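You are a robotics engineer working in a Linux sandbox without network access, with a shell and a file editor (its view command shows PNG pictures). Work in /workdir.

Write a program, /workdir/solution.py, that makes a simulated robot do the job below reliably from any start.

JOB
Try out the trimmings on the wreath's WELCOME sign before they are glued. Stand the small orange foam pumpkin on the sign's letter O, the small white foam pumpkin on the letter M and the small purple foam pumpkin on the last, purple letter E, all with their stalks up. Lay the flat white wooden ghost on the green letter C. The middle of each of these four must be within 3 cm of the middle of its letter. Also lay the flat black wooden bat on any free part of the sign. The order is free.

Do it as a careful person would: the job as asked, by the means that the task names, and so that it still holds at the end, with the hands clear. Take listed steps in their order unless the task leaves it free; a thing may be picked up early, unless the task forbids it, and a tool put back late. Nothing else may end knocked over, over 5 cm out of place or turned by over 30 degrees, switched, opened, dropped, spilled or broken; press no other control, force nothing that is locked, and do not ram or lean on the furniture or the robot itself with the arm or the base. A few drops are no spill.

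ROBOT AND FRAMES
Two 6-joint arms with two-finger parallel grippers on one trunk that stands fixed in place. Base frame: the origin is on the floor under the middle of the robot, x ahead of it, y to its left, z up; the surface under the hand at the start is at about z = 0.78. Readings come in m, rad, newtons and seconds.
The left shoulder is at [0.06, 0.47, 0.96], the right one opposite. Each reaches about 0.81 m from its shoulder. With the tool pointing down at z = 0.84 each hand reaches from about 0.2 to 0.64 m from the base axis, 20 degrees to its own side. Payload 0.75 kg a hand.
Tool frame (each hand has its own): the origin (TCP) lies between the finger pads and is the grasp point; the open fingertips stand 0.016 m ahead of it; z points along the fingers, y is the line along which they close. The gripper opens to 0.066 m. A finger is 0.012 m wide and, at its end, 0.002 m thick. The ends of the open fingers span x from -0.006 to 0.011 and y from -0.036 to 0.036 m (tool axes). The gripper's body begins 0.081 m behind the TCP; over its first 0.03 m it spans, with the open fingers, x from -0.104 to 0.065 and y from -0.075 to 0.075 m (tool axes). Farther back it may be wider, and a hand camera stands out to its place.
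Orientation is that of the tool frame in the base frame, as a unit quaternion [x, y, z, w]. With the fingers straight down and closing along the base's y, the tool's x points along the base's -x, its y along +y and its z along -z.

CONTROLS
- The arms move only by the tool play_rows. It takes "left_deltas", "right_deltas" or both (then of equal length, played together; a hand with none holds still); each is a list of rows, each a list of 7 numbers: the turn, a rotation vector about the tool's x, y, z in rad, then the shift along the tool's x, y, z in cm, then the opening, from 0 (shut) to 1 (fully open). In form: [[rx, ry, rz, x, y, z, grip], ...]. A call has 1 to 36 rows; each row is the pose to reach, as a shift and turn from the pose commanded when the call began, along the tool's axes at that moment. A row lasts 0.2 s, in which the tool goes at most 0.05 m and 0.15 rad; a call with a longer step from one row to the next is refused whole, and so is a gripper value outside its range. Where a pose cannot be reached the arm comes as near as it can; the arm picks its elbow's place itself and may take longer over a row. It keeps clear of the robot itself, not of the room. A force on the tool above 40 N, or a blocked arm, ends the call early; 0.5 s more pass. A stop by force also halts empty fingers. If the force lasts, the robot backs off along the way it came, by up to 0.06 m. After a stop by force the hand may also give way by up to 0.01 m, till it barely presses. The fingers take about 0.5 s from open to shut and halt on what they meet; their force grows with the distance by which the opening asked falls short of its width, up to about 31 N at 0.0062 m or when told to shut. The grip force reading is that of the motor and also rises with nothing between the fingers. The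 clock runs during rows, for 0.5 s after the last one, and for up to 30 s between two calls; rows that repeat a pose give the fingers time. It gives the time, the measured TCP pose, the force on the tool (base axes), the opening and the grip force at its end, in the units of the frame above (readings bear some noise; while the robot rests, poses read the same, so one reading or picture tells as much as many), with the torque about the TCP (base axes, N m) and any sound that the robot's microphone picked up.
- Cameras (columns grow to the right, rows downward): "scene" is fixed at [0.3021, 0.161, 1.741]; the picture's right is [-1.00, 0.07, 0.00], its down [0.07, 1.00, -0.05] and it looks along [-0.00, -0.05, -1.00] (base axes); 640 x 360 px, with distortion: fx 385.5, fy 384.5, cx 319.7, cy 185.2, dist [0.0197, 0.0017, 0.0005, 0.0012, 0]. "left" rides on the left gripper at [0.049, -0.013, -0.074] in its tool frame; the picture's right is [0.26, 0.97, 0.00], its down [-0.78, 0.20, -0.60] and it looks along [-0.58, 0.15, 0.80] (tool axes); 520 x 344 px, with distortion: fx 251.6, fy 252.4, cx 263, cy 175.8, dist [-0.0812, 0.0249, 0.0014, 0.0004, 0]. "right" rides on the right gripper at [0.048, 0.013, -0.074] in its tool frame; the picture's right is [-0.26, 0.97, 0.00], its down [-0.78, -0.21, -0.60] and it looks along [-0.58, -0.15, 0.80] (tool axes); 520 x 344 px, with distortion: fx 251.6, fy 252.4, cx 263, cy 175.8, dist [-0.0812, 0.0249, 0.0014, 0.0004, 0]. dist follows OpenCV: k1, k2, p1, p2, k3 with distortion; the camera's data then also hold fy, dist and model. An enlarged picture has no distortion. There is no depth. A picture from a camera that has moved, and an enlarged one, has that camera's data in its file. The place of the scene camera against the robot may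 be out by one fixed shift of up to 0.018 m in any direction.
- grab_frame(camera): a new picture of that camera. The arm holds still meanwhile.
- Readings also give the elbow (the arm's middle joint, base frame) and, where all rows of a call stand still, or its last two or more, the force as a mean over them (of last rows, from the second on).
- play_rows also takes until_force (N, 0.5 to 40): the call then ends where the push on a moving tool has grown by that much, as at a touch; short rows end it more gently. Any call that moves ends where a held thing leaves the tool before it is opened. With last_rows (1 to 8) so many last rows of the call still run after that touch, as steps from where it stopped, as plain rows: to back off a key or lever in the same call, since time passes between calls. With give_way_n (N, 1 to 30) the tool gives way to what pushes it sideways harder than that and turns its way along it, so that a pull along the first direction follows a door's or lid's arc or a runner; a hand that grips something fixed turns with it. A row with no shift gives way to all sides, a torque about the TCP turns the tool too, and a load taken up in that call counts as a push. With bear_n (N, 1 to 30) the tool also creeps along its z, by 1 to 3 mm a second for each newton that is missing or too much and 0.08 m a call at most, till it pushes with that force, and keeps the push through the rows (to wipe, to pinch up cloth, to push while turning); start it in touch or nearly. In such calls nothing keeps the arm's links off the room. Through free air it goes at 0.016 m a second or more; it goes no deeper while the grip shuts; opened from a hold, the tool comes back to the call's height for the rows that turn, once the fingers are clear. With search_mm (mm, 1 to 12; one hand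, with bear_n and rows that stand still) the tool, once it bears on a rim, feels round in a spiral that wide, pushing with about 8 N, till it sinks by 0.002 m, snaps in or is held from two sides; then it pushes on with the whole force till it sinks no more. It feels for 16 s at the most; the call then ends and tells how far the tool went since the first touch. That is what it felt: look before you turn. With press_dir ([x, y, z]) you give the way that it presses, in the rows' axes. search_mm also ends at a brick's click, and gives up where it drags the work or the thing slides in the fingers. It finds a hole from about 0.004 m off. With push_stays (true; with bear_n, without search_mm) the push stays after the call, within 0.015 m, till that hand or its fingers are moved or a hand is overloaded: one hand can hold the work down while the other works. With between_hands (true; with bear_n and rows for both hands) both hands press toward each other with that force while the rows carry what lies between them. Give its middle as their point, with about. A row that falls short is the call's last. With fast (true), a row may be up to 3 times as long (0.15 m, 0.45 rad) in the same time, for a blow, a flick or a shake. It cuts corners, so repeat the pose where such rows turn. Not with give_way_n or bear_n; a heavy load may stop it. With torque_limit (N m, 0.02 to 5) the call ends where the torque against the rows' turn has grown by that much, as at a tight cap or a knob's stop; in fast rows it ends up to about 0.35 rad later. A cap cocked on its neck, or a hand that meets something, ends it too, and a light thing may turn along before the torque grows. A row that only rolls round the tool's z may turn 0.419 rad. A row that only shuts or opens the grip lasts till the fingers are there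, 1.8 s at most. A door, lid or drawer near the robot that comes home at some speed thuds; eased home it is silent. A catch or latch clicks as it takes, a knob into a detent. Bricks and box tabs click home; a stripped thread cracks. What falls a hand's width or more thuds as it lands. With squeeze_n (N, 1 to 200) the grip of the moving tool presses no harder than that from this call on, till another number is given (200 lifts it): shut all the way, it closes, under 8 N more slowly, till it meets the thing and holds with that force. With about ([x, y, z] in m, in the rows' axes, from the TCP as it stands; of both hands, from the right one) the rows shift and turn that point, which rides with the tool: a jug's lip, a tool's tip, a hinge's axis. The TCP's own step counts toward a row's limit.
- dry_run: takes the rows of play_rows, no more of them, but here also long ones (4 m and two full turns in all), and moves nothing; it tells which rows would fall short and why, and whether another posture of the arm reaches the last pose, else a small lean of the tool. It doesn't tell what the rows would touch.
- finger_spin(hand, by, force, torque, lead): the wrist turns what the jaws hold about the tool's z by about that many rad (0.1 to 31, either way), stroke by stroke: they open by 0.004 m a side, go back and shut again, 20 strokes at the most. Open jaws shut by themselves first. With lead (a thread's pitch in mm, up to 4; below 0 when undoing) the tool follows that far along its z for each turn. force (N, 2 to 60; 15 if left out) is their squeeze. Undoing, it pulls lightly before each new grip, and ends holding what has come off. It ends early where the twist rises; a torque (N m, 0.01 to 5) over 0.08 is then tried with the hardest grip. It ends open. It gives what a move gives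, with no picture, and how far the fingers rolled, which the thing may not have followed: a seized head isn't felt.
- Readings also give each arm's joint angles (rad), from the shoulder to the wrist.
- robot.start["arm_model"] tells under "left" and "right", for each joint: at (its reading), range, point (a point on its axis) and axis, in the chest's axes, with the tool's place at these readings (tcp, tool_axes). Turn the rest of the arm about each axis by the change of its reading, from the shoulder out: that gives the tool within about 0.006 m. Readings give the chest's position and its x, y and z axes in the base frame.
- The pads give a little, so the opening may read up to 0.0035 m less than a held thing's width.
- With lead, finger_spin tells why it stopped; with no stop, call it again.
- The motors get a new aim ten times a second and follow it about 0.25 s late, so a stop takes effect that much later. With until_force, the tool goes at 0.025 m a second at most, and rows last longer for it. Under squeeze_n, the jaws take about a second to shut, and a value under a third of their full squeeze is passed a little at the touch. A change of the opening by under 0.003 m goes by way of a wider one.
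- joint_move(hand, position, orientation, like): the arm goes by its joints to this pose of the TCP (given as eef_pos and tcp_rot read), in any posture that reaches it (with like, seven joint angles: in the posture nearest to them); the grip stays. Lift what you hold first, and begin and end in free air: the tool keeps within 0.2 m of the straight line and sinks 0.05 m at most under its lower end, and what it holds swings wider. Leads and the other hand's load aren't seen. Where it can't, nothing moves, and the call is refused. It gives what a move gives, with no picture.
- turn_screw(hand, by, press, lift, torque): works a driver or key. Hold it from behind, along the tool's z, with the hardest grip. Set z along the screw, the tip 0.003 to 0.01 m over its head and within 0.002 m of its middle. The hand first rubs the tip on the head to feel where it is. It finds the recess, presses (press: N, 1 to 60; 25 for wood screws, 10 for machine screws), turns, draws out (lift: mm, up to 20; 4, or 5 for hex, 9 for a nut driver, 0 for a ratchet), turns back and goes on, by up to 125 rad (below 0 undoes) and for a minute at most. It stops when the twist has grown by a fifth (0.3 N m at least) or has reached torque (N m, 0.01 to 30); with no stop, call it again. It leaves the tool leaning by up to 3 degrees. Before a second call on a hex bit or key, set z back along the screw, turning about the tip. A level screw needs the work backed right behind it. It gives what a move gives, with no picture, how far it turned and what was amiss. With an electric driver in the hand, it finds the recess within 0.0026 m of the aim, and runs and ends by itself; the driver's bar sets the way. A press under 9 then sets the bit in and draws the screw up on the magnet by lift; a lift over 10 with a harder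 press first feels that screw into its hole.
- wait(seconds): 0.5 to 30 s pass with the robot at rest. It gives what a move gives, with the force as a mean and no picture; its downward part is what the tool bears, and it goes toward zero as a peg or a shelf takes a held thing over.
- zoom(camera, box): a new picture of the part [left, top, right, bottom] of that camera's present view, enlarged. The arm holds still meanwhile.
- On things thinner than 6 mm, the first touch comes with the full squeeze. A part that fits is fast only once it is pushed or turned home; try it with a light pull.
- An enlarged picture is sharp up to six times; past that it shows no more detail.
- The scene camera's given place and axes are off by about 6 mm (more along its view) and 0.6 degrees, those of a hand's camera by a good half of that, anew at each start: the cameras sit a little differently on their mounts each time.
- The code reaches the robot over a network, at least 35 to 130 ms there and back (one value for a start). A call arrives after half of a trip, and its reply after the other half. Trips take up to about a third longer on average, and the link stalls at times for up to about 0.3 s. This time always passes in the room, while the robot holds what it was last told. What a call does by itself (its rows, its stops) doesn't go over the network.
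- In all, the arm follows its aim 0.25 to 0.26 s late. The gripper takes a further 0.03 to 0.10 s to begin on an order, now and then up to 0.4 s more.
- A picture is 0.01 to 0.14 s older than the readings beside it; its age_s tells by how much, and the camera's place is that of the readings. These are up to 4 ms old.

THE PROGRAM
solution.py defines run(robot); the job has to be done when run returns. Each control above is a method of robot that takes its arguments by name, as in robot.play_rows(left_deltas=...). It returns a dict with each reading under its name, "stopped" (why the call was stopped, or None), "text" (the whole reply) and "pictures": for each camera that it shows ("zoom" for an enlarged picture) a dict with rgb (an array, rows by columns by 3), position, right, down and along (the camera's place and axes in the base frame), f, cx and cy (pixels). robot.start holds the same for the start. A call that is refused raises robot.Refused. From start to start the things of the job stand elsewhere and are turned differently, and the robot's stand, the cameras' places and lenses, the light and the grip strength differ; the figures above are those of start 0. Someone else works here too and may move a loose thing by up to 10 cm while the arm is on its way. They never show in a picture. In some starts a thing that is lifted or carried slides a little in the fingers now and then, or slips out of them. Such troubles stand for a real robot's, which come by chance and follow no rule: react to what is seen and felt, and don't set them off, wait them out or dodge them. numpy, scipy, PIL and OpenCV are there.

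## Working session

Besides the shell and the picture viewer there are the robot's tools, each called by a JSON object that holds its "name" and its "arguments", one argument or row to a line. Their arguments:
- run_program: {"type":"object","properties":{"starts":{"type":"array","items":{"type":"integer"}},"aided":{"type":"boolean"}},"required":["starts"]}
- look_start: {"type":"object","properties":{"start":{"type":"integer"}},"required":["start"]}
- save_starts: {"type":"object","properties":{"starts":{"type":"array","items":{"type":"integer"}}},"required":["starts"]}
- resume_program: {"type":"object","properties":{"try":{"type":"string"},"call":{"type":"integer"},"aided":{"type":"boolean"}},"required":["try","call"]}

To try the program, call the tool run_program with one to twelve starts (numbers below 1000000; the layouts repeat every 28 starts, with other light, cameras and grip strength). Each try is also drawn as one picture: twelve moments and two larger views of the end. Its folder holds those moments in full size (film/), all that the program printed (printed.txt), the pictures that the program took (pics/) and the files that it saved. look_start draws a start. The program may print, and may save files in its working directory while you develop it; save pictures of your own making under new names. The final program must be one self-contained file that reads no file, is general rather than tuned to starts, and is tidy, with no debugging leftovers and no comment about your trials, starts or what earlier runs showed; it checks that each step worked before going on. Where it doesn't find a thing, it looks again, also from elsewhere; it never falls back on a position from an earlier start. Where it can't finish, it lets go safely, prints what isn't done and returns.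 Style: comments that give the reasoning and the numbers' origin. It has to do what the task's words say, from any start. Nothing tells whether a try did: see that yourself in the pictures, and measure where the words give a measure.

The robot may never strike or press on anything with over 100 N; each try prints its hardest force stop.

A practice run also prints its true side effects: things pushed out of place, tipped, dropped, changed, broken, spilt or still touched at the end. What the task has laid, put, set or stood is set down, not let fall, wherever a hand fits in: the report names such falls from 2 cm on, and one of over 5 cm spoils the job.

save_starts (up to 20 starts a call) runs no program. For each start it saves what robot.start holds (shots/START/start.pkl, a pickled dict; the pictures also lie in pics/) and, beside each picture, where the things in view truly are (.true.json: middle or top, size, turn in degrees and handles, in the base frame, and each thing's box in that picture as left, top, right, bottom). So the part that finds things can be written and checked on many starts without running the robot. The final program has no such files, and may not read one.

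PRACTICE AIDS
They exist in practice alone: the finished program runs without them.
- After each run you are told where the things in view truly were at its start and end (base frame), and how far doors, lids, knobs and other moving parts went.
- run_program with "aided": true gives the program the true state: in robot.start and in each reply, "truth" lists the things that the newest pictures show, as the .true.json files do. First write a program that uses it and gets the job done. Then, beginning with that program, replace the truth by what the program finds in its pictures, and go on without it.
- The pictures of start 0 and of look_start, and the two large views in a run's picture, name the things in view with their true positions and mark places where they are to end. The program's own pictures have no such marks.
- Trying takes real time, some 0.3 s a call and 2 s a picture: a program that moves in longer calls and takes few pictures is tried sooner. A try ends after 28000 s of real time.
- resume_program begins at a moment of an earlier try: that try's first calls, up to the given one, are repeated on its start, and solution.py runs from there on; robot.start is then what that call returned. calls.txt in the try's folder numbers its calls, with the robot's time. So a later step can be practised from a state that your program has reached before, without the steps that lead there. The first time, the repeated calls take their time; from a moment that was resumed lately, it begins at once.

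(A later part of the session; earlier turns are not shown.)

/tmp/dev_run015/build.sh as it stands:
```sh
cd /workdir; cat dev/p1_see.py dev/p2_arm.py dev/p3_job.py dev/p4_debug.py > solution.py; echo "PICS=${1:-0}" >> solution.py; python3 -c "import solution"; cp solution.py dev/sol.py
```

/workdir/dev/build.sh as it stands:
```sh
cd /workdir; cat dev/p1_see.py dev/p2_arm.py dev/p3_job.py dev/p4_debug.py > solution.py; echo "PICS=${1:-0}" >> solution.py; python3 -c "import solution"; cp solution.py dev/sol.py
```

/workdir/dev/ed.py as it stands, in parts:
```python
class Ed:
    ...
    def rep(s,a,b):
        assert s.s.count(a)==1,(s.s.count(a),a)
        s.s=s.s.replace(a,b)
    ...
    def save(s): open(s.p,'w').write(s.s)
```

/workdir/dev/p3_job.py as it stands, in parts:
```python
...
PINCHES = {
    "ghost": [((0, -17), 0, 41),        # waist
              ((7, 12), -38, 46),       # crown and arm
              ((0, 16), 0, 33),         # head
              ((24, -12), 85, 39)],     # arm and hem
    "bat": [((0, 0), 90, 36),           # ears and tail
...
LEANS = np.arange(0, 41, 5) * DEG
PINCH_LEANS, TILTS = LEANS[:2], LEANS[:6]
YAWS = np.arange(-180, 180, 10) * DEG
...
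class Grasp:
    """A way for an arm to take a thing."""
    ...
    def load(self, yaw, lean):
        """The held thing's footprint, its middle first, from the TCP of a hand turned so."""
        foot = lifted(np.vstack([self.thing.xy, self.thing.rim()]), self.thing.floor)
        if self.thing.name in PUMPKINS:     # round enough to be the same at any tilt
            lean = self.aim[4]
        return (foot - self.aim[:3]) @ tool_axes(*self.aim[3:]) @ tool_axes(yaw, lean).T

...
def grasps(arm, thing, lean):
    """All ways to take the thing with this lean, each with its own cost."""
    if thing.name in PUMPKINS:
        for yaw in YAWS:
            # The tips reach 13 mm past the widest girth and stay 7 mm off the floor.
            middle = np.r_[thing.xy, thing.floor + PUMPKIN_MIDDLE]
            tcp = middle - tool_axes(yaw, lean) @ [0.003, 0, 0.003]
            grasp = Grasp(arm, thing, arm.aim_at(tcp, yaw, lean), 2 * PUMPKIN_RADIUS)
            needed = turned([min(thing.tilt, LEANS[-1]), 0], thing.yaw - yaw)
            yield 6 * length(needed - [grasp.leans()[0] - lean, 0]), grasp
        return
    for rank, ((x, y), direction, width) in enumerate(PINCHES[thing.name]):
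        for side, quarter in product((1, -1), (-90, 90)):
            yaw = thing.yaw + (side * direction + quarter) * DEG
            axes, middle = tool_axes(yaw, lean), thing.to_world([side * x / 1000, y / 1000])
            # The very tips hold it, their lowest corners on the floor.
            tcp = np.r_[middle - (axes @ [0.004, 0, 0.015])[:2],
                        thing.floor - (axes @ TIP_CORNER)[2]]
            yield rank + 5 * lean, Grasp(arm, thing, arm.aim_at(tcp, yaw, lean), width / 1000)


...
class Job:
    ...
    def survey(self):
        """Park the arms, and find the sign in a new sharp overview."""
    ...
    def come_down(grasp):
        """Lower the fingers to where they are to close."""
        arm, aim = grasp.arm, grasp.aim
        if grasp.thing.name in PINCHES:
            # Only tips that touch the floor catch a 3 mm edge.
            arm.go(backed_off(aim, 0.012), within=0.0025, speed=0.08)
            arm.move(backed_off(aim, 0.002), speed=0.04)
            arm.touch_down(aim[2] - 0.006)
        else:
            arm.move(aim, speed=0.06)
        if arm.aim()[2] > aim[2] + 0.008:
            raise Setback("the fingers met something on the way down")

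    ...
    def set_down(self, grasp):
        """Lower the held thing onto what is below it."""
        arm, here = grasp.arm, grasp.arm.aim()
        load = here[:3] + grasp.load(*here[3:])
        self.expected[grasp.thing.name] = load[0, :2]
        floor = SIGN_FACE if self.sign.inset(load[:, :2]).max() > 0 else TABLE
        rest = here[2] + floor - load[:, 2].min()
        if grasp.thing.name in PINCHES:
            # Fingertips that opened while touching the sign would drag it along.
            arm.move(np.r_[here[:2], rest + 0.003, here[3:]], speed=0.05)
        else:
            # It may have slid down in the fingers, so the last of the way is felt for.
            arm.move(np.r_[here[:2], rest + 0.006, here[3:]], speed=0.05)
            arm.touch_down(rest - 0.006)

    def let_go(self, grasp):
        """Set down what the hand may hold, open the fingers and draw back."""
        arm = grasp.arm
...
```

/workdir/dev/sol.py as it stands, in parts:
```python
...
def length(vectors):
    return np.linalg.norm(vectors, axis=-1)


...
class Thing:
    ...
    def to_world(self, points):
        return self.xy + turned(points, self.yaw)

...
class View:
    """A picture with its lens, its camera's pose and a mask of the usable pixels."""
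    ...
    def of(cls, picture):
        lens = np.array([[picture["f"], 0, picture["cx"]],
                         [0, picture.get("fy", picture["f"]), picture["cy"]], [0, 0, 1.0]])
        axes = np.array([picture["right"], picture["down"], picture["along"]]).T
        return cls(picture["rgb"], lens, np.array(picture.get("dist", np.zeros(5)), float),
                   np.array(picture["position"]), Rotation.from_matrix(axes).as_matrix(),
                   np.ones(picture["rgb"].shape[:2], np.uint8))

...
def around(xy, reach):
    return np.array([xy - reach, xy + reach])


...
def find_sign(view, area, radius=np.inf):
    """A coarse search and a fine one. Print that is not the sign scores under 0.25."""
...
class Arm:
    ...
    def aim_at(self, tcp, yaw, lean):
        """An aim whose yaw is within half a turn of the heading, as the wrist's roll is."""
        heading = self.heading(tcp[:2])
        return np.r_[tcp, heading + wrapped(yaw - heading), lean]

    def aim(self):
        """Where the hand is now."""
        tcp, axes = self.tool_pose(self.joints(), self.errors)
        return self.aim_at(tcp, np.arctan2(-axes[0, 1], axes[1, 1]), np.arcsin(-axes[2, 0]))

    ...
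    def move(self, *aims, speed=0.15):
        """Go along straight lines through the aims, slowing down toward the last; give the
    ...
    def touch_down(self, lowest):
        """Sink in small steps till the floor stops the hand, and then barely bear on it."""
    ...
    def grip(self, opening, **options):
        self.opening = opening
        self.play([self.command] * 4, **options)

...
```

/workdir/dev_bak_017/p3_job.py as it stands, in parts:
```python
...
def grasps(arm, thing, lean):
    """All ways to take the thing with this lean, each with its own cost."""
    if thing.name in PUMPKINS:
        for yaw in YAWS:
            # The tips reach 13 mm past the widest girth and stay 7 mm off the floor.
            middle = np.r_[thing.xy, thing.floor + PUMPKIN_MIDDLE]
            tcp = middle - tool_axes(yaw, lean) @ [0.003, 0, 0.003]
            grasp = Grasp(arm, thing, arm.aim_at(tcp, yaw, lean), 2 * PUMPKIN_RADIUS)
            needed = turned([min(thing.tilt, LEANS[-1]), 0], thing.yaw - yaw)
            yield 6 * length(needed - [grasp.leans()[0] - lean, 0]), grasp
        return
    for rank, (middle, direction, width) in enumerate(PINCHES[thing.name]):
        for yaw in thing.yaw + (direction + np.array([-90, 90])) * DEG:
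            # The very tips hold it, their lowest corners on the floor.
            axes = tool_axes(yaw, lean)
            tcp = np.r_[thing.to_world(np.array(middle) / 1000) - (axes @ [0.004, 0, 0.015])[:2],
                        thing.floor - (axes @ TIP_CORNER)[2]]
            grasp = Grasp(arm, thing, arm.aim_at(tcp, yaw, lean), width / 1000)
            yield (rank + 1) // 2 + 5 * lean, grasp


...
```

```bash
cd /workdir && cat dev/p2_arm.py; sed -n 275,298p dev/p3_job.py
```

```text
# ---------------------------------------------------------------------------
# The arms. An "aim" is [x, y, z, yaw, lean] of the TCP in the survey's frame: the
# fingers point down, leaning forward toward the heading `yaw`, and close level.
# ---------------------------------------------------------------------------

FULL_OPENING = 0.066
TIP_CORNER = np.array([0.0085, 0.0, 0.016])     # a fingertip's corner on the camera's side
HAND_LENGTH = 0.200             # from wrist to TCP in the arm model
ARM_LENGTH = 0.607              # from shoulder to wrist, with the elbow halfway
# In the last 20 mm of a stretch, the joints' friction reads as a force near the 40 N at
# which the robot stops.
REACH = ARM_LENGTH - 0.020
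JOINTS = [0, 1, 3, 4, 5, 6]     # the third of the seven readings is a fixed joint
TRAVEL_HEIGHT = TABLE + 0.13    # the fingertips pass 6 cm above the stalks

# Friction leaves each joint behind its command. These are the measured gaps, for a falling
# and for a rising angle. The shoulder's grow with its load, and are per metre of reach.
LEADS = np.array([[-3, -91, -14, -3, -5, -3], [3, -8, 2, 3, 4, 3]]) / 1000

# What calibration may adjust, with the error to expect in each: the joints' zeros,
# the shoulder's sag per metre of reach, shift and scale of the survey's frame, and
# shift and turn of the hand camera on its mount.
ZEROS, SAG, SHIFT, SCALE = slice(0, 6), 6, slice(7, 10), 10
MOUNT_SHIFT, MOUNT_TURN = slice(11, 14), slice(14, 17)
SPREAD = np.r_[[0.02] * 3, [0.05] * 3, 0.02, [0.02] * 3, 0.012, [0.004] * 3, [0.006] * 3]


class Setback(Exception):
    """A step did not work out; the next round starts from a fresh look."""


def tool_axes(yaw, lean):
    return Rotation.from_euler("ZY", [yaw, np.pi - lean]).as_matrix()


def pose_gap(goal, pose):
    return np.r_[goal[0] - pose[0], Rotation.from_matrix(goal[1] @ pose[1].T).as_rotvec()]


class Arm:
    def __init__(self, robot, side):
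        self.robot, self.side, self.reading = robot, side, robot.start
        self.outward = 1 if side == "left" else -1
        model = robot.start["arm_model"][side]
        self.model = {key: np.array(value) for key, value in model.items()}
        self.chest = np.array(robot.start["chest position"])
        self.errors = np.zeros(len(SPREAD))
        self.command = (np.array(self.read("eef_pos")),
                        Rotation.from_quat(self.read("tcp_rot")).as_matrix())
        self.command_known = False
        self.opening = FULL_OPENING
        self.rising = np.zeros(6, int)          # which way each joint has last moved
        self.trims = np.zeros_like(LEADS)       # what this arm needs beyond the usual leads
        camera, (tcp, axes) = View.of(robot.start["pictures"][side]), self.command
        self.mount = axes.T @ (camera.position - tcp), axes.T @ camera.axes
        self.beside_fingers = camera.usable

    def read(self, name):
        return self.reading[f"{self.side}_{name}"]

    def joints(self):
        return np.array(self.read("joint angles"))[JOINTS]

    def chain(self, joints):
        """TCP, tool axes and Jacobian by the robot's own model."""
        turn, shift, hinges = np.eye(3), self.chest, []
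        for k, angle in zip(JOINTS, joints):
            axis, point = self.model["axis"][k], self.model["point"][k]
            hinges.append((turn @ axis, turn @ point + shift))
            step = cv2.Rodrigues(axis * (angle - self.model["at"][k]))[0]
            turn, shift = turn @ step, shift + turn @ (point - step @ point)
        tcp = turn @ self.model["tcp"] + shift
        axes, points = np.array(hinges).transpose(1, 0, 2)
        return tcp, turn @ self.model["tool_axes"].T, np.c_[np.cross(axes, tcp - points), axes].T

    def overhang(self, joints):
        """The level distance from shoulder to TCP, with which the shoulder's load grows."""
        return length((self.chain(joints)[0] - self.model["point"][1])[:2])

    def tool_pose(self, joints, errors):
        """Where the tool truly is, in the survey's frame, at these joint readings."""
        joints = joints + errors[ZEROS]
        joints[1] += errors[SAG] * (self.overhang(joints) - 0.45)
        tcp, axes, _ = self.chain(joints)
        return self.in_survey(tcp, errors), axes

    @staticmethod
    def in_survey(point, errors):
        return point + errors[SHIFT] + errors[SCALE] * (point - [0.4, 0, TABLE])

    def camera_pose(self, joints, errors):
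        tcp, axes = self.tool_pose(joints, errors)
        return (tcp + axes @ (self.mount[0] + errors[MOUNT_SHIFT]),
                axes @ cv2.Rodrigues(errors[MOUNT_TURN])[0] @ self.mount[1])

    def shoulder(self):
        return self.in_survey(self.chest + self.model["point"][1], self.errors)

    def heading(self, xy):
        """The yaw that points straight away from the shoulder."""
        away = xy - self.shoulder()[:2]
        return np.arctan2(away[..., 1], away[..., 0])

    def aim_at(self, tcp, yaw, lean):
        """An aim whose yaw is within half a turn of the heading, as the wrist's roll is."""
        heading = self.heading(tcp[:2])
        return np.r_[tcp, heading + wrapped(yaw - heading), lean]

    def aim(self):
        """Where the hand is now."""
        tcp, axes = self.tool_pose(self.joints(), self.errors)
        return self.aim_at(tcp, np.arctan2(-axes[0, 1], axes[1, 1]), np.arcsin(-axes[2, 0]))

    def within_reach(self, aim):
        """The aim, drawn in toward the shoulder if the arm would be stretched too far."""
        wrist = aim[:3] - HAND_LENGTH * tool_axes(*aim[3:])[:, 2] - self.shoulder()
        allowed = np.sqrt(REACH ** 2 - wrist[2] ** 2)
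        return aim - np.r_[wrist[:2] * max(0, 1 - allowed / length(wrist[:2])), 0, 0, 0]

    def joints_for(self, aim, joints):
        goal = aim[:3], tool_axes(*aim[3:])
        for _ in range(5):
            gap = pose_gap(goal, self.tool_pose(joints, self.errors))
            jacobian = self.chain(joints)[2]
            damped = jacobian.T @ jacobian + 1e-5 * np.eye(6)
            joints = joints + np.linalg.solve(damped, jacobian.T @ gap)
        return joints

    def call(self, control, **arguments):
        try:
            self.reading = control(**arguments)
        except self.robot.Refused as refusal:
            raise Setback(str(refusal)) from refusal

    def play(self, poses, **options):
        """Command these poses, one a row."""
        for first in range(0, len(poses), 36):
            batch, (tcp, axes) = poses[first:first + 36], self.command
            rows = [np.r_[Rotation.from_matrix(axes.T @ turn).as_rotvec(),
                          100 * axes.T @ (place - tcp), self.opening / FULL_OPENING].tolist()
                    for place, turn in batch]
            self.call(self.robot.play_rows, **{f"{self.side}_deltas": rows}, **options)
            self.command = batch[-1]
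            stopped, text = self.reading["stopped"], self.reading["text"]
            if stopped or "out of reach" in text or "commanded pose is now" in text:
                self.command, self.command_known = self.chain(self.joints())[:2], False
                raise Setback(stopped or "the hand did not get there")

    def move(self, *aims, speed=0.15):
        """Go along straight lines through the aims, slowing down toward the last; give the
        angles by which the joints fall short."""
        corners = np.array([self.aim(), *aims])
        legs = np.diff(corners, axis=0)
        # In rows of 0.2 s. Of a row's 0.15 rad, 0.04 are left for changes of the lead.
        rows = np.maximum(length(legs[:, :3]) / (0.2 * speed), length(legs[:, 3:]) / 0.11)
        marks = np.r_[0, np.cumsum(rows)]
        to_go = np.r_[0, 0, 0.1, 0.4, np.arange(1, marks[-1])]
        joints = turning_point = self.joints()
        rising, poses = self.rising.copy(), []
        for mark in marks[-1] - to_go[to_go <= marks[-1]][::-1]:
            aim = np.array([np.interp(mark, marks, column) for column in corners.T])
            joints = self.joints_for(self.within_reach(aim), joints)
            under_way = np.abs(joints - turning_point) > 0.002
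            rising[under_way] = (joints > turning_point)[under_way]
            turning_point = np.where(under_way, joints, turning_point)
            leads = LEADS * [1, self.overhang(joints), 1, 1, 1, 1] + self.trims
            lead = leads[rising, range(6)]
            if not poses:               # take up the friction first, so all joints start together
                poses = self.steps(self.command, self.chain(self.joints() + lead)[:2])
            poses += self.steps(poses[-1], self.chain(joints + lead)[:2])
        self.play(poses)
        self.rising = rising
        debug("move", self, aims[-1], joints + lead - self.joints())
        return joints - self.joints()

    @staticmethod
    def steps(start, end):
        """The way between two poses in as many steps as the rows' limits ask for."""
        gap = pose_gap(end, start)
        count = int(max(length(gap[:3]) / 0.048, length(gap[3:]) / 0.145)) + 1
        return [(start[0] + part[:3], cv2.Rodrigues(part[3:])[0] @ start[1])
                for part in np.outer(np.arange(1, count + 1) / count, gap)]

    def go(self, *aims, within=0.01, speed=0.15):
        """Move through free air, trimming the joints' leads, till the last aim is met."""
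        for _ in range(4):
            short = self.move(*aims, speed=speed)
            # Part of each shortfall is chance, so only part of it is taken over.
            self.trims[self.rising, range(6)] += 0.6 * short
            self.trims = np.clip(self.trims, -0.015, 0.015)
            aims = aims[-1:]
            if length((self.within_reach(aims[0]) - self.aim())[:3]) < within:
                return

    def nudge(self, rise):
        self.play([(self.command[0] + [0, 0, rise], self.command[1])] * 2)
        debug("nudge", self, rise)

    def touch_down(self, lowest):
        """Sink in small steps till the floor stops the hand, and then barely bear on it."""
        # The shoulder gives way by a radian for 450 N m, so the hand is stiffer near it.
        give = length(self.aim()[:2] - self.shoulder()[:2]) ** 2 / 450
        step = np.clip(6 * give, 0.001, 0.003)
        while self.aim()[2] > lowest:
            before = self.read("eef_pos")[2]
            self.nudge(-step)
            if before - self.read("eef_pos")[2] < step / 3:
                break
        # Friction keeps the push up; the hand would lift off at a reading of -9 N.
        self.nudge(np.clip(self.read("contact_force")[2] + 3, 0, 30) * give)

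    def grip(self, opening, **options):
        self.opening = opening
        self.play([self.command] * 4, **options)

    def park(self):
        """Rise, and swing out to the side, clear of the scene camera's view."""
        here = self.aim()
        if here[2] < TRAVEL_HEIGHT:
            self.go(np.r_[here[:2], TRAVEL_HEIGHT + 0.02, here[3:]], within=0.03)
        if not self.command_known:
            # Rows count from the commanded pose, which no reading tells; this sets it.
            tcp, axes = self.chain(self.joints())[:2]
            self.call(self.robot.joint_move, hand=self.side, position=tcp.tolist(),
                      orientation=Rotation.from_matrix(axes).as_quat().tolist(),
                      like=list(self.read("joint angles")))
            self.command, self.command_known = (tcp, axes), True
        self.opening = FULL_OPENING
        if not self.parked():
            side = self.outward
            self.move(self.gate(), np.array([0.22, 0.70 * side, 1.0, 45 * DEG * side, 0]))

    def parked(self):
        return abs(self.read("eef_pos")[1]) > 0.65 and self.read("eef_pos")[0] < 0.28

    def gate(self):
        """An aim in front of the shoulder, by which the hand leaves and enters its park."""
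        return np.array([0.35, 0.50 * self.outward, 0.98, 0, 0])

    def travel(self, aim, within):
        """Bring the empty hand to an aim from above."""
        here = self.aim()
        risen = np.r_[here[:2], max(here[2], TRAVEL_HEIGHT), here[3:]]
        above = np.r_[aim[:2], max(aim[2] + 0.02, TRAVEL_HEIGHT), aim[3:]]
        self.go(self.gate() if self.parked() else risen, above, aim, within=within)

    def look(self):
        picture = self.robot.grab_frame(camera=self.side)["pictures"][self.side]
        position, axes = self.camera_pose(self.joints(), self.errors)
        return replace(View.of(picture), position=position, axes=axes, usable=self.beside_fingers)

    def tip_pixels(self, view, errors, beyond=0.0):
        """Where the open fingertips' corners, or points just beyond, belong in the picture."""
        corners = TIP_CORNER + [[beyond, side * (FULL_OPENING / 2 - beyond), beyond / 2]
                                for side in (-1, 1)]
        return replace(view, position=self.mount[0] + errors[MOUNT_SHIFT],
                       axes=cv2.Rodrigues(errors[MOUNT_TURN])[0] @ self.mount[1]).project(corners)

    def find_fingers(self, views):
        """Mask the open fingers, which are black in every view; give their corners' pixels."""
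        dark = np.max([blurred(view.rgb.max(axis=2), 0.7) for view in views], axis=0) < 80
        _, labels, stats, _ = cv2.connectedComponentsWithStats(dark.astype(np.uint8))
        fingers = dark & (stats[:, cv2.CC_STAT_AREA] > 2000)[labels]
        self.beside_fingers = 1 - cv2.dilate(fingers.astype(np.uint8), np.ones((7, 7)))
        pixels, corners = np.argwhere(fingers)[:, ::-1], []
        guesses = [self.tip_pixels(views[0], 0 * SPREAD, beyond) for beyond in (0, 0.001)]
        for guess, outside in zip(*guesses):
            near = pixels[length(pixels - guess) < 50]
            corners.append(near[(near @ (outside - guess)).argmax()] if len(near) else guess)
        return np.array(corners)

    def calibrate(self, survey, sign):
        """Look at the sign in several postures and fit the arm's errors to those views."""
        along = sorted((sign.to_world([u, 0]) for u in (-0.17, -0.06, 0.06, 0.17)),
                       key=lambda xy: length(xy - self.shoulder()[:2]))
        start = View.of(self.robot.start["pictures"][self.side])
        sightings = []

        def misfit(errors, tips):
            # Backlash leaves about 1 mm and 4 mrad in each view; a corner is good to a pixel.
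            gaps = [pose_gap(pose, self.camera_pose(joints, errors)) / np.repeat([0.001, 0.004], 3)
                    for joints, pose in sightings]
            return np.r_[np.ravel(gaps), np.ravel(self.tip_pixels(start, errors) - tips),
                         errors / SPREAD]

        # Each posture: the spot looked at, the yaw off the heading, and the lean. The second
        # set is needed only if fewer than four views agree.
        for postures in (((0, 0, 0), (0, -55, 0), (2, 0, 20), (1, 60, 0)),
                         ((1, 30, 15), (1, -30, 0), (0, 25, 10))):
            shots = []
            for spot, off, lean in postures:
                yaw = self.heading(along[spot]) + off * DEG * self.outward
                back = turned([0.03 + 0.15 * np.sin(lean * DEG), 0], yaw)
                self.travel(np.r_[along[spot] - back, TRAVEL_HEIGHT, yaw, lean * DEG], within=0.05)
                shots.append((self.joints(), self.look()))
            tips = self.find_fingers([start] + [view for _, view in shots])
            for joints, view in shots:
                view = registered(replace(view, usable=self.beside_fingers), survey, sign)
                if view:
                    sightings.append((joints, (view.position, view.axes)))
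            fit = least_squares(misfit, self.errors, loss="soft_l1", f_scale=2, x_scale=SPREAD,
                                args=(tips,))
            self.errors = fit.x
            debug("cal", self, fit, len(sightings))
            if (np.abs(fit.fun[:6 * len(sightings)]).reshape(-1, 6).max(axis=1) < 3).sum() >= 4:
                return
        if len(sightings) < 2:
            raise Setback(f"the {self.side} hand's pictures do not match the survey")
NEAR_ENOUGH = 0.016             # of the 30 mm allowed, the rest is left for errors of sight
MOST_TRIES = 8                  # for each trimming


def has_moved(old, new):
    """Compare two sightings of the sign; up to 7 mm at its letters may be errors of sight."""
    return length(new.to_world(LETTERS) - old.to_world(LETTERS)).max() > 0.007


class Job:
    def __init__(self, robot):
        self.robot = robot
        self.arms = Arm(robot, "left"), Arm(robot, "right")
        self.sign = None
        self.bare_sign = None           # the first survey, and the sign's place in it
        self.things = {}                # the trimmings found in this round
        self.expected = {}              # where each was last seen or put down
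        self.fallen = set()             # those taken hold of, and not set down since
        self.edge = None
        self.failed = {name: [] for name in TRIMMINGS}
        self.tries = dict.fromkeys(TRIMMINGS, 0)

    def surroundings(self, name):
        others = [thing for thing in self.things.values() if thing.name != name]
```

```bash
cd /workdir && cat dev/p1_see.py; cat dev/ed.py; cat dev/judge.py
```

```text
"""Set three foam pumpkins, a wooden ghost and a wooden bat on the WELCOME sign.

The work goes in rounds. With both arms parked the scene camera surveys the table;
one trimming that is not in its place is then fetched, and the next survey checks
the result. So a missed grip, a slip or a thing moved by someone else only costs
another round.

All places are kept as the scene camera sees them. Each arm is fitted to that frame
by matching its hand camera's pictures to the survey, which takes out the errors of
the camera mounts and of the joint readings together. Units are m, rad and N.
"""
from dataclasses import dataclass, replace
from itertools import product

import cv2
import numpy as np
from scipy.optimize import least_squares
from scipy.spatial.transform import Rotation

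DEG = np.pi / 180


def symmetric(right_half_mm):
    """A closed outline in metres from its right half in millimetres."""
    half = np.array(right_half_mm) / 1000
    return np.vstack([half, half[::-1] * [-1, 1]])


def turned(points, yaw):
    c, s = np.cos(yaw), np.sin(yaw)
    return np.asarray(points) @ np.array([[c, s], [-s, c]])


def wrapped(angle):
    return (angle + np.pi) % (2 * np.pi) - np.pi


def length(vectors):
    return np.linalg.norm(vectors, axis=-1)


# ---------------------------------------------------------------------------
# The things. Sizes and outlines are measured on enlarged views from above.
# ---------------------------------------------------------------------------

TABLE = 0.78
SIGN_FACE = TABLE + 0.004       # 3 mm board, one edge resting on the 2 mm cutting mat
WORK_AREA = np.array([[0.14, -0.66], [0.74, 0.66]])     # what the two hands can reach

SIGN_HALF = np.array([0.230, 0.075])    # of its shortest plank; own x runs from W to E
# The seven pennants of W, E, L, C, O, M, E hang from a sagging string.
LETTERS = np.array([(0.0645 * k, 0.001 + 0.0015 * k * k) for k in range(-3, 4)])
PENNANT = symmetric([(28, 42), (28, -28), (0, -51)])
PENNANTS = [at + turned(PENNANT, 0.03 * (k - 3)) for k, at in enumerate(LETTERS)]
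# How each pennant differs from the brown board in green, red/green and blue/green.
ORANGE, CREAM, PURPLE, GREEN = (1, 1, -1), (1, -1, 0), (1, 0, 1), (1, -1, -1)
PENNANT_TINTS = np.array([ORANGE, CREAM, PURPLE, GREEN, ORANGE, CREAM, PURPLE])

PLY = 0.003                     # thickness of ghost and bat
OUTLINES = {
    "ghost": symmetric([(0, 32), (9, 30), (16, 20), (17, 6), (26, 8), (28, 2), (19, -8),
                        (22, -31), (13, -26), (7, -32), (0, -27.5)]),
    "bat": symmetric([(2, 12), (6, 17.5), (7, 7), (14, 7.5), (20, 18.5), (31, 14.5),
                      (40, 4.5), (42, -10.5), (34, -5), (26.5, -5), (20, -13.5),
                      (14, -8), (7, -10), (0, -18.5)]),
}
CIRCLE = np.array([turned([1, 0], angle) for angle in np.arange(0, 360, 15) * DEG])
PUMPKIN_RADIUS = 0.025
PUMPKIN_MIDDLE = 0.020          # height of its widest girth
# Body and stalk as stacks of rings: their radius, and their height over that middle.
BODY = [(0.011 + 0.0133 * np.cos(a), 0.018 * np.sin(a)) for a in np.arange(-90, 91, 15) * DEG]
STALK = np.array([(0.004, 0.015), (0.004, 0.029)])
RESTS = np.array([0, 49, 89]) * DEG     # the tilts at which a pumpkin can lie still
PUMPKINS = ("purple pumpkin", "white pumpkin", "orange pumpkin")

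# Spread by 2 mm a letter, the pumpkins leave the fingers more room.
GOALS = {name: LETTERS[3 + k] + [0.002 * k, 0]
         for k, name in enumerate(("ghost", *PUMPKINS[::-1]))}
# Unless something is in the way, the ghost goes on while the sign is bare, then the
# pumpkins from the end inward, so that each has one tall neighbour at most.
TRIMMINGS = ("ghost", *PUMPKINS, "bat")


@dataclass
class Thing:
    """Something that rests on a floor, the table or the sign. A pumpkin's stalk is off
    the vertical by `tilt`, toward the heading `yaw`."""
    name: str
    xy: np.ndarray
    yaw: float
    tilt: float
    floor: float
    score: float

    def to_world(self, points):
        return self.xy + turned(points, self.yaw)

    def to_own(self, points):
        return turned(points - self.xy, -self.yaw)

    def rim(self):
        return self.to_world(OUTLINES.get(self.name, PUMPKIN_RADIUS * CIRCLE))

    def inset(self, points):
        """How far points lie inside its edge, or its box if it is flat; negative outside."""
        if self.name in PUMPKINS:
            return PUMPKIN_RADIUS - length(points - self.xy)
        half = SIGN_HALF if self.name == "sign" else OUTLINES[self.name].max(axis=0)
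        return (half - np.abs(self.to_own(points))).min(axis=-1)


# ---------------------------------------------------------------------------
# Seeing
# ---------------------------------------------------------------------------

@dataclass
class View:
    """A picture with its lens, its camera's pose and a mask of the usable pixels."""
    rgb: np.ndarray
    lens: np.ndarray
    dist: np.ndarray
    position: np.ndarray
    axes: np.ndarray
    usable: np.ndarray

    @classmethod
    def of(cls, picture):
        lens = np.array([[picture["f"], 0, picture["cx"]],
                         [0, picture.get("fy", picture["f"]), picture["cy"]], [0, 0, 1.0]])
        axes = np.array([picture["right"], picture["down"], picture["along"]]).T
        return cls(picture["rgb"], lens, np.array(picture.get("dist", np.zeros(5)), float),
                   np.array(picture["position"]), Rotation.from_matrix(axes).as_matrix(),
                   np.ones(picture["rgb"].shape[:2], np.uint8))

    def project(self, points):
        local = (points - self.position) @ self.axes
        depth = np.maximum(local[..., 2], 0.3 * length(local))  # keeps the rear out of view
        x, y = local[..., 0] / depth, local[..., 1] / depth
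        k1, k2, p1, p2, k3 = self.dist
        r = x * x + y * y
        gain = 1 + r * (k1 + r * (k2 + r * k3))
        bent = np.stack([x * gain + 2 * p1 * x * y + p2 * (r + 2 * x * x),
                         y * gain + 2 * p2 * x * y + p1 * (r + 2 * y * y)], axis=-1)
        return bent * np.diag(self.lens)[:2] + self.lens[:2, 2]

    def cast(self, points, z):
        """Where the rays through these points meet the level plane at height z."""
        rays = points - self.position
        return (self.position + rays * ((z - self.position[2]) / rays[:, 2])[:, None])[:, :2]

    def from_above(self, xy, z):
        """The picture laid on a grid of places at height z, and where it is valid."""
        pixels = self.project(lifted(xy, z)).astype(np.float32)
        image = cv2.remap(self.rgb, pixels, None, cv2.INTER_LINEAR,
                          borderMode=cv2.BORDER_REPLICATE)
        return image.astype(np.float32), cv2.remap(self.usable, pixels, None, cv2.INTER_NEAREST)


def lifted(xy, z):
    return np.concatenate([xy, np.broadcast_to(z, xy.shape[:-1])[..., None]], axis=-1)


def grid(area, step):
    (x0, y0), (x1, y1) = area
    return np.stack(np.meshgrid(np.arange(x0, x1, step), np.arange(y0, y1, step)), axis=-1)


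def around(xy, reach):
    return np.array([xy - reach, xy + reach])


def blurred(image, sigma):
    return cv2.GaussianBlur(image, (0, 0), sigma)


def stencil(outline, step, reach=None):
    """A filled outline as a kernel whose middle is the outline's origin."""
    size = 2 * int((reach or np.abs(outline).max()) / step + 2) + 1
    fine = np.zeros((4 * size, 4 * size), np.uint8)
    cv2.fillPoly(fine, [np.round(4 * outline / step + 2 * size - 0.5).astype(np.int32)], 255)
    return cv2.resize(fine, (size, size), interpolation=cv2.INTER_AREA).astype(np.float32) / 255


def summed(field, kernel):
    return cv2.filter2D(field.astype(np.float32), -1, kernel, borderType=cv2.BORDER_CONSTANT)


def girth(outline):
    return length(outline - np.roll(outline, 1, axis=0)).sum()


def log_colours(view, xy, z):
    """Red, green and blue as logarithms, so that edges look alike in any light."""
    image, valid = view.from_above(xy, z)
    # The 12 grey levels keep the grain of black parts from counting as colour.
    return np.log(blurred(image, 1.0) + 12).transpose(2, 0, 1), valid


def inflow(channel, valid, faint):
    """A field whose sum inside an outline, over the outline's length, is the share of
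    the outline along which the channel rises inward (Gauss's theorem). Slopes below
    `faint` count less, all stronger ones alike, so glare and shade matter little."""
    dy, dx = np.gradient(channel)
    weight = valid / np.sqrt(dx * dx + dy * dy + faint ** 2)
    return -np.gradient(dx * weight, axis=1) - np.gradient(dy * weight, axis=0)


def sign_scores(view, xy, step, yaws):
    (red, green, blue), valid = log_colours(view, xy, SIGN_FACE)
    fields = [inflow(channel, valid, 0.015) for channel in (green, red - green, blue - green)]
    total = np.abs(PENNANT_TINTS).sum() * girth(PENNANT) / step
    for yaw in yaws:
        shapes = np.array([stencil(turned(p, yaw), step, SIGN_HALF[0]) for p in PENNANTS])
        kernels = np.tensordot(PENNANT_TINTS.T, shapes, 1).astype(np.float32)
        yield sum(summed(field, kernel) for field, kernel in zip(fields, kernels)) / total


def flat_scores(view, name, floor, xy, step, yaws):
    """In blue the ghost is lighter, in red the bat is darker, than wood, sign or mat."""
    (red, _, blue), valid = log_colours(view, xy, floor + PLY)
    field = inflow(blue if name == "ghost" else -red, valid, 0.03)
    outline = OUTLINES[name]
    for yaw in yaws:
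        yield summed(field, stencil(turned(outline, yaw), step)) * step / girth(outline)


def foam_colour(name, colours):
    """From 0 to 1, how well each pixel suits this pumpkin. In log ratios, bare wood has
    red/green near 0.3 and green/blue near 0.4; orange foam has twice that, purple foam more
    blue than green. White foam has nearly no tint, and is not black even in deep shade."""
    red, green, blue = colours
    if name == "orange pumpkin":
        margins = red - green - 0.35, green - blue - 0.45
    elif name == "purple pumpkin":
        margins = red - green - 0.1, blue - green - 0.3
    else:
        margins = 0.6 - np.ptp(colours, axis=0), green - np.log(35)
    return np.clip(np.minimum(*margins) / 0.2, 0, 1)


def pumpkin_scores(view, name, floor, xy, step, yaws, tilt):
    """A pumpkin has the right outline, the right colour within it and a dark stalk."""
    level, middle = floor + PUMPKIN_MIDDLE, xy.mean(axis=(0, 1))
    colours, valid = log_colours(view, xy, level)
    red, green, blue = colours
    foam, lightness = foam_colour(name, colours), red if name == "orange pumpkin" else blue
    # The rim may be lighter or darker than the ground, so edge directions are compared
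    # by their doubled angles, as squares of complex numbers.
    slopes = [dx + 1j * dy for dy, dx in map(np.gradient, (green, 3 * (red - blue)))]
    edges = valid * sum(s * s for s in slopes) / (sum(abs(s) ** 2 for s in slopes) + 0.02 ** 2)

    def silhouette(rings, yaw):
        points = np.vstack([lifted(radius * CIRCLE, z) for radius, z in rings])
        points = Rotation.from_euler("ZY", [yaw, tilt]).apply(points) + [*middle, level]
        cast = (view.cast(points, level) - middle).astype(np.float32)
        return stencil(cv2.convexHull(cast)[:, 0], step, 0.055)

    def mean(field, kernel):
        return summed(field * valid, kernel) / max(kernel.sum(), 1)

    for yaw in yaws:
        body, stalk, collar = (silhouette(rings, yaw) for rings in (BODY, STALK, STALK * [3, 1]))
        dy, dx = np.gradient(blurred(body, 0.7))
        normals = (dx + 1j * dy) ** 2 / (np.hypot(dx, dy) + 1e-6) / np.hypot(dx, dy).sum()
        rim = summed(edges.real, normals.real) + summed(edges.imag, normals.imag)
        # The stalk is bent, and may stand 4 mm off the middle to any side.
        dark = cv2.dilate(mean(lightness, collar - stalk) - mean(lightness, stalk),
                          stencil(0.004 * CIRCLE, step).round().astype(np.uint8))
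        debug("cues", rim, dark, mean(foam, body))
        # Glare and the stalk may cover 40 % of the colour; under 30 % of it is no match.
        yield (rim + np.clip(dark, 0, 0.5) / 2) * np.clip(mean(foam, body) / 0.3 - 1, 0, 1)


def matches(view, name, floor, area, step, yaws, tilt=0, count=1, radius=np.inf):
    """The best places for a thing within `radius` of the area's middle."""
    xy = grid(area, step)
    if name == "sign":
        scores = sign_scores(view, xy, step, yaws)
    elif name in OUTLINES:
        scores = flat_scores(view, name, floor, xy, step, yaws)
    else:                               # an upright pumpkin looks alike at any yaw
        scores = pumpkin_scores(view, name, floor, xy, step, yaws if tilt else yaws[:1], tilt)
    scores = np.array(list(scores))
    scores[:, length(xy - area.mean(axis=0)) > radius] = -1
    for _ in range(count):
        k, row, col = np.unravel_index(scores.argmax(), scores.shape)
        yield Thing(name, xy[row, col], yaws[k], tilt, floor, scores[k, row, col])
        scores[:, length(xy - xy[row, col]) < 0.02] = -1


def find_sign(view, area, radius=np.inf):
    """A coarse search and a fine one. Print that is not the sign scores under 0.25."""
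    rough, = matches(view, "sign", TABLE, area, 0.003, np.arange(-180, 180, 2) * DEG,
                     radius=radius)
    sign, = matches(view, "sign", TABLE, around(rough.xy, 0.25), 0.0012,
                    rough.yaw + np.linspace(-1.6, 1.6, 9) * DEG, radius=0.012)
    debug("find", view, "sign", area, {}, [sign])
    return sign if sign.score > 0.25 else None


def candidates(view, name, area, sign, expected, known):
    """The six best matches in the area and the best at the expected place, each refined.
    `known` is the thing as the survey has it, if it does."""
    yaws = np.arange(-180, 180, 8) * DEG
    roughs = list(matches(view, name, TABLE, area, 0.002, yaws, count=6))
    if expected is not None:
        roughs += matches(view, name, TABLE, around(expected, 0.07), 0.002, yaws, radius=0.012)
    for rough in roughs:
        if name in OUTLINES:
            poses = [(rough.yaw + np.linspace(-6, 6, 9) * DEG, 0)]
        elif known:     # seen at a slant, a stalk that points away looks like one that points up
            poses = [([known.yaw], known.tilt)]
        else:           # even on its side, a pumpkin gets half the score of an upright one
            poses = [(yaws[::3], tilt) for tilt in (RESTS if rough.score > 0.45 else RESTS[:1])]
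        floor = SIGN_FACE if sign.inset(rough.xy) > 0 else TABLE
        near = around(rough.xy, 0.06)
        fits = [next(matches(view, name, floor, near, 0.0008, *pose, radius=0.012))
                for pose in poses]
        # A tilt has to match clearly better than none, as a letter's stroke can pass for a stalk.
        yield max(fits, key=lambda thing: thing.score - 0.06 * (thing.tilt > 0))


def table_edge(view, sign):
    """The x of the table's near edge: the last step up in brightness before the sign, as
    floor and robot are much darker than the table's top."""
    xy = grid([(WORK_AREA[0, 0], -0.3), (sign.xy[0] - 0.1, 0.4)], 0.001)
    (red, _, _), _ = log_colours(view, xy, TABLE)
    steps = np.median(red[:, 6:] - red[:, :-6], axis=0)
    return xy[0, :-6, 0][steps > 0.2].max(initial=WORK_AREA[0, 0])


def detail(image):
    return blurred(image, 1.0) - blurred(image, 4.0)


def sign_patch(view, sign, spot):
    """The pattern round a spot in the sign's own frame, as a unit vector."""
    image, valid = view.from_above(sign.to_world(grid(around(spot, 0.024), 0.0015)), SIGN_FACE)
    pattern = (detail(np.log(image + 12)) * valid[..., None]).ravel()
    return pattern / (length(pattern) + 1e-6)


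def matched_patches(view, survey, sign, half, search):
    """Pairs of points: where this view puts a patch of the table, and where the survey
    has it. Patch size and search range are in mm."""
    height = view.position[2] - TABLE
    reach = min(1.7 * height, 0.33)     # beyond 60 degrees of slant the view is too coarse
    xy = grid(around(view.position[:2], reach + search / 1000), 0.001)
    on_sign = sign.inset(xy) > -0.005
    z = np.where(on_sign, SIGN_FACE, TABLE + 0.002)     # what else has a pattern is the mat
    (seen, valid), (mapped, _) = view.from_above(xy, z), survey.from_above(xy, z)
    seen, mapped = detail(seen), detail(mapped)
    valid[length(xy - view.position[:2]) > reach] = 0
    valid = cv2.erode(valid, np.ones((2 * half + 3, 2 * half + 3)))
    if search > 12:                     # the mat's grid repeats every 25 mm
        valid[~on_sign] = 0
    here, shifts, wide = [], [], half + search
    for row, col in np.argwhere(valid[::12, ::12]) * 12:
        patch = seen[row - half:row + half + 1, col - half:col + half + 1]
        if patch.std() < 3:
            continue
        fit = cv2.matchTemplate(mapped[row - wide:row + wide + 1, col - wide:col + wide + 1],
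                                patch, cv2.TM_CCOEFF_NORMED)
        v, u = np.unravel_index(fit.argmax(), fit.shape)
        if fit[v, u] > 0.55 and 0 < v < fit.shape[0] - 1 and 0 < u < fit.shape[1] - 1:
            du, dv = ((c - a) / (4 * b - 2 * a - 2 * c + 1e-9)      # a parabola's top
                      for a, b, c in (fit[v, u - 1:u + 2], fit[v - 1:v + 2, u]))
            here.append([*xy[row, col], z[row, col]])
            shifts.append([u + du - search, v + dv - search, 0])
    here = np.reshape(here, (-1, 3))
    return here, here + np.reshape(shifts, (-1, 3)) / 1000


def registered(view, survey, sign):
    """A hand camera's view with the pose at which it agrees with the survey, or None."""
    def moved(change):
        return replace(view, position=view.position + change[:3],
                       axes=Rotation.from_rotvec(change[3:]).as_matrix() @ view.axes)

    def misfit(change):
        other = moved(change)
        points = other.position + (here - view.position) @ view.axes @ other.axes.T
        gaps = other.cast(points, there[:, 2]) - there[:, :2]
        return np.r_[gaps.ravel() / noise, change[:3] / 0.03, change[3:] / 0.1]

    for half, search, noise in ((20, 60, 0.003), (16, 10, 0.001), (14, 5, 0.0006), (14, 3, 0.0006)):
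        here, there = matched_patches(view, survey, sign, half, search)
        if len(here) < 8:
            return None
        shifts = there - here
        alike = length(shifts[:, None] - shifts) < 0.010
        largest = alike[alike.sum(axis=1).argmax()]
        here, there = here[largest], there[largest]
        fit = least_squares(misfit, np.zeros(6), loss="soft_l1", x_scale=0.01)
        view = moved(fit.x)
    good = length(fit.fun[:-6].reshape(-1, 2)) * noise < 0.001
    debug("reg", good.sum(), len(good))
    return view if good.sum() >= 60 and good.mean() > 0.6 else None
class Ed:
    def __init__(s,p): s.p=p; s.s=open(p).read()
    def rep(s,a,b):
        assert s.s.count(a)==1,(s.s.count(a),a)
        s.s=s.s.replace(a,b)
    def between(s,a,b,new):
        assert s.s.count(a)==1,(s.s.count(a),a)
        i=s.s.index(a); j=s.s.index(b,i); s.s=s.s[:i]+new+s.s[j:]
    def save(s): open(s.p,'w').write(s.s)
"""stdin: start  ghost(x y)  sign(x y yaw)  bat(x y yaw)  white(x y) orange(x y) purple(x y), in mm"""
import sys,numpy as np
sys.path.insert(0,'dev'); import sol as S
for l in sys.stdin:
    if not l.strip(): continue
    v=list(map(float,l.split())); n=v[0]; own=lambda p:S.turned(np.array(p)-v[3:5],-v[5]*S.DEG)
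    e=[np.hypot(*(own(p)-g)) for p,g in((v[1:3],(0,0)),(v[11:13],(68,4.5)),(v[9:11],(134.5,7.7)),(v[13:15],(202,13.2)))]
    e2=[np.hypot(*(own(p)-1000*S.LETTERS[k])) for p,k in((v[1:3],3),(v[11:13],4),(v[9:11],5),(v[13:15],6))]
    rim=own(v[6:8]+S.turned(1000*S.OUTLINES['bat'],v[8]*S.DEG))
    print('%d off marks C O M E %s | off print %s | bat middle %s, rim inside by %.0f'%(n,' '.join('%.0f'%x for x in e),' '.join('%.0f'%x for x in e2),own(v[6:8]).round(),(1000*S.SIGN_HALF-abs(rim)).min()))
```

```bash
cd /workdir && python3 - <<'E'
import sys; sys.path.insert(0,'dev')
from ed import Ed
e=Ed('dev/p3_job.py')
e.rep("PINCH_LEANS, TILTS = LEANS[:2], LEANS[:6]","PINCH_LEANS, TILTS = LEANS[:3], LEANS[:6]")
e.rep("            yield rank + 5 * lean, Grasp(arm, thing, arm.aim_at(tcp, yaw, lean), width / 1000)\n",
"""            grasp = Grasp(arm, thing, arm.aim_at(tcp, yaw, lean), width / 1000)
            yield rank + np.interp(lean, PINCH_LEANS, [0, 0.5, 3]), grasp
""")
e.rep("""        if grasp.thing.name in PINCHES:
            # Fingertips that opened while touching the sign would drag it along.
            arm.move(np.r_[here[:2], rest + 0.003, here[3:]], speed=0.05)
""","""        # Fingertips that opened wide while touching the sign would drag it along.
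        if grasp.thing.name in PINCHES:
            arm.move(np.r_[here[:2], rest + 0.003, here[3:]], speed=0.05)
""")
e.rep("""            arm.touch_down(rest - 0.006)
""","""            arm.touch_down(rest - 0.006)
            arm.grip(grasp.width + 0.004)
            arm.move(arm.aim() + [0, 0, 0.004, 0, 0], speed=0.05)
""")
e.save()
E
bash dev/build.sh; ls runs | tail -30; ls runs/$(ls runs | tail -1); cat dev/story.py | head -40
```

```text
025_start160
025_start161
025_start162
026_start163
026_start164
026_start165
026_start166
026_start167
026_start168
026_start169
026_start170
026_start171
026_start172
026_start173
026_start174
027_start164
028_start138
028_start147
028_start155
028_start158
028_start164
028_start166
028_start169
028_start28014
029_start138
029_start141
029_start158
029_start164
030_start138
031_start158
calls.txt
film
film.png
pics
printed.txt
solution.py
"""Every survey of one run, seen from above."""
import sys,glob,json,numpy as np,cv2
sys.path.insert(0,'dev'); import final_v1 as S
def view(f):
    d=json.load(open(f[:-4]+'.json')); d['rgb']=cv2.imread(f)[...,::-1].copy(); return S.View.of(d)
fs=sorted(glob.glob(sys.argv[1]+'/pics/*.png')); ims=[]; xy=None
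for k,f in enumerate(fs[:-1]):
    if 'scene' in f and 'zoom' in fs[k+1]:
        sc=view(f); s=S.find_sign(sc,S.WORK_AREA)
        if xy is None: xy=S.grid([(s.xy[0]-0.26,s.xy[1]-0.36),(s.xy[0]+0.1,s.xy[1]+0.29)],0.0013).transpose(1,0,2)
        im=np.ascontiguousarray(sc.from_above(xy,S.SIGN_FACE)[0][...,::-1].astype('uint8'))
        cv2.putText(im,'%s %s %.1f'%(f.split('/')[-1][:3],(1000*s.xy).round(),s.yaw/S.DEG),(2,14),0,0.5,(0,255,0),1); ims.append(im)
ims+=[0*ims[0]]*(-len(ims)%3)
cv2.imwrite('m.png',np.vstack([np.hstack(ims[k:k+3]) for k in range(0,len(ims),3)]))
```

```bash
cd /workdir && cat > dev/drags.py <<'E'
"""Sign's move from survey to survey."""
import sys,glob,json,numpy as np,cv2
from multiprocessing import Pool
sys.path.insert(0,'dev'); import final_v2 as S
cv2.setNumThreads(1)
def view(f):
    d=json.load(open(f[:-4]+'.json')); d['rgb']=cv2.imread(f)[...,::-1].copy(); return S.View.of(d)
def one(r):
    fs=sorted(glob.glob(r+'/pics/*.png')); last=None; out=[]
    for k,f in enumerate(fs[:-1]):
        if 'scene' in f and 'zoom' in fs[k+1]:
            v=view(f)
            s=S.find_sign(v,S.WORK_AREA) if last is None else S.find_sign(v,S.around(last.xy,0.36),0.12)
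            if last is not None: out.append('%.0f'%(1000*S.length(s.to_world(S.LETTERS)-last.to_world(S.LETTERS)).max()))
            last=s
    return r+' '+' '.join(out)
if __name__=='__main__':
    with Pool() as p:
        for l in p.imap(one,sys.argv[1:]): print(l,flush=True)
E
nproc; timeout 550 python3 dev/drags.py runs/025_* runs/026_* runs/028_*
```

```text
2
runs/025_start151 2 2 2 1 1 1
runs/025_start152 1 1 1 1 1 1
runs/025_start153 1 1 1 1 1 1
runs/025_start154 1 4 1 1 1 1 1 1
runs/025_start155 1 1 1 1 1 1 1 1 1 1 2
runs/025_start156 1 1 1 0 1 1
runs/025_start157 0 3 2 0 0 0 11 1 4 1 1
runs/025_start158 1 1 1 8 8 1 6
runs/025_start159 0 0 1 1 1 2
runs/025_start160 2 1 2 1 2 1 2
runs/025_start161 1 1 0 0 0 2
runs/025_start162 1 0 1 1 1 1
runs/026_start163 1 1 1 0 1 1 1 1 1
runs/026_start164 1 1 1 1 1 1 1 1 1 1 1
runs/026_start165 1 1 0 2 2 1
runs/026_start166 1 1 1 6 8 1 9 1
runs/026_start167 2 1 2 2 1 1 3 2 1 1
runs/026_start168 1 0 1 1 1 1
runs/026_start169 1 0 2 7 1 3 3 1 1
runs/026_start170 1 1 1 1 1 1 1
runs/026_start171 1 1 1 1 1 1 1 1 1
runs/026_start172 1 2 2 1 2 2 1 1
runs/026_start173 1 2 5 2 1 1
runs/026_start174 1 1 1 1 1 2 2 2 2 1 2
runs/028_start138 1 1 1 7 5 11 1
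runs/028_start147 1 1 1 1 1 1 1 7
runs/028_start155 1 1 1 1 1 1 1 1 1
runs/028_start158 1 1 1 8 2 1
runs/028_start164 1 1 2 1 1 1 1 1
runs/028_start166 1 1 1 4 1 10 1 1 3
runs/028_start169 1 0 1 0 0 1 2
runs/028_start28014 1 1 1 1 1 1 1 1 1 1
```

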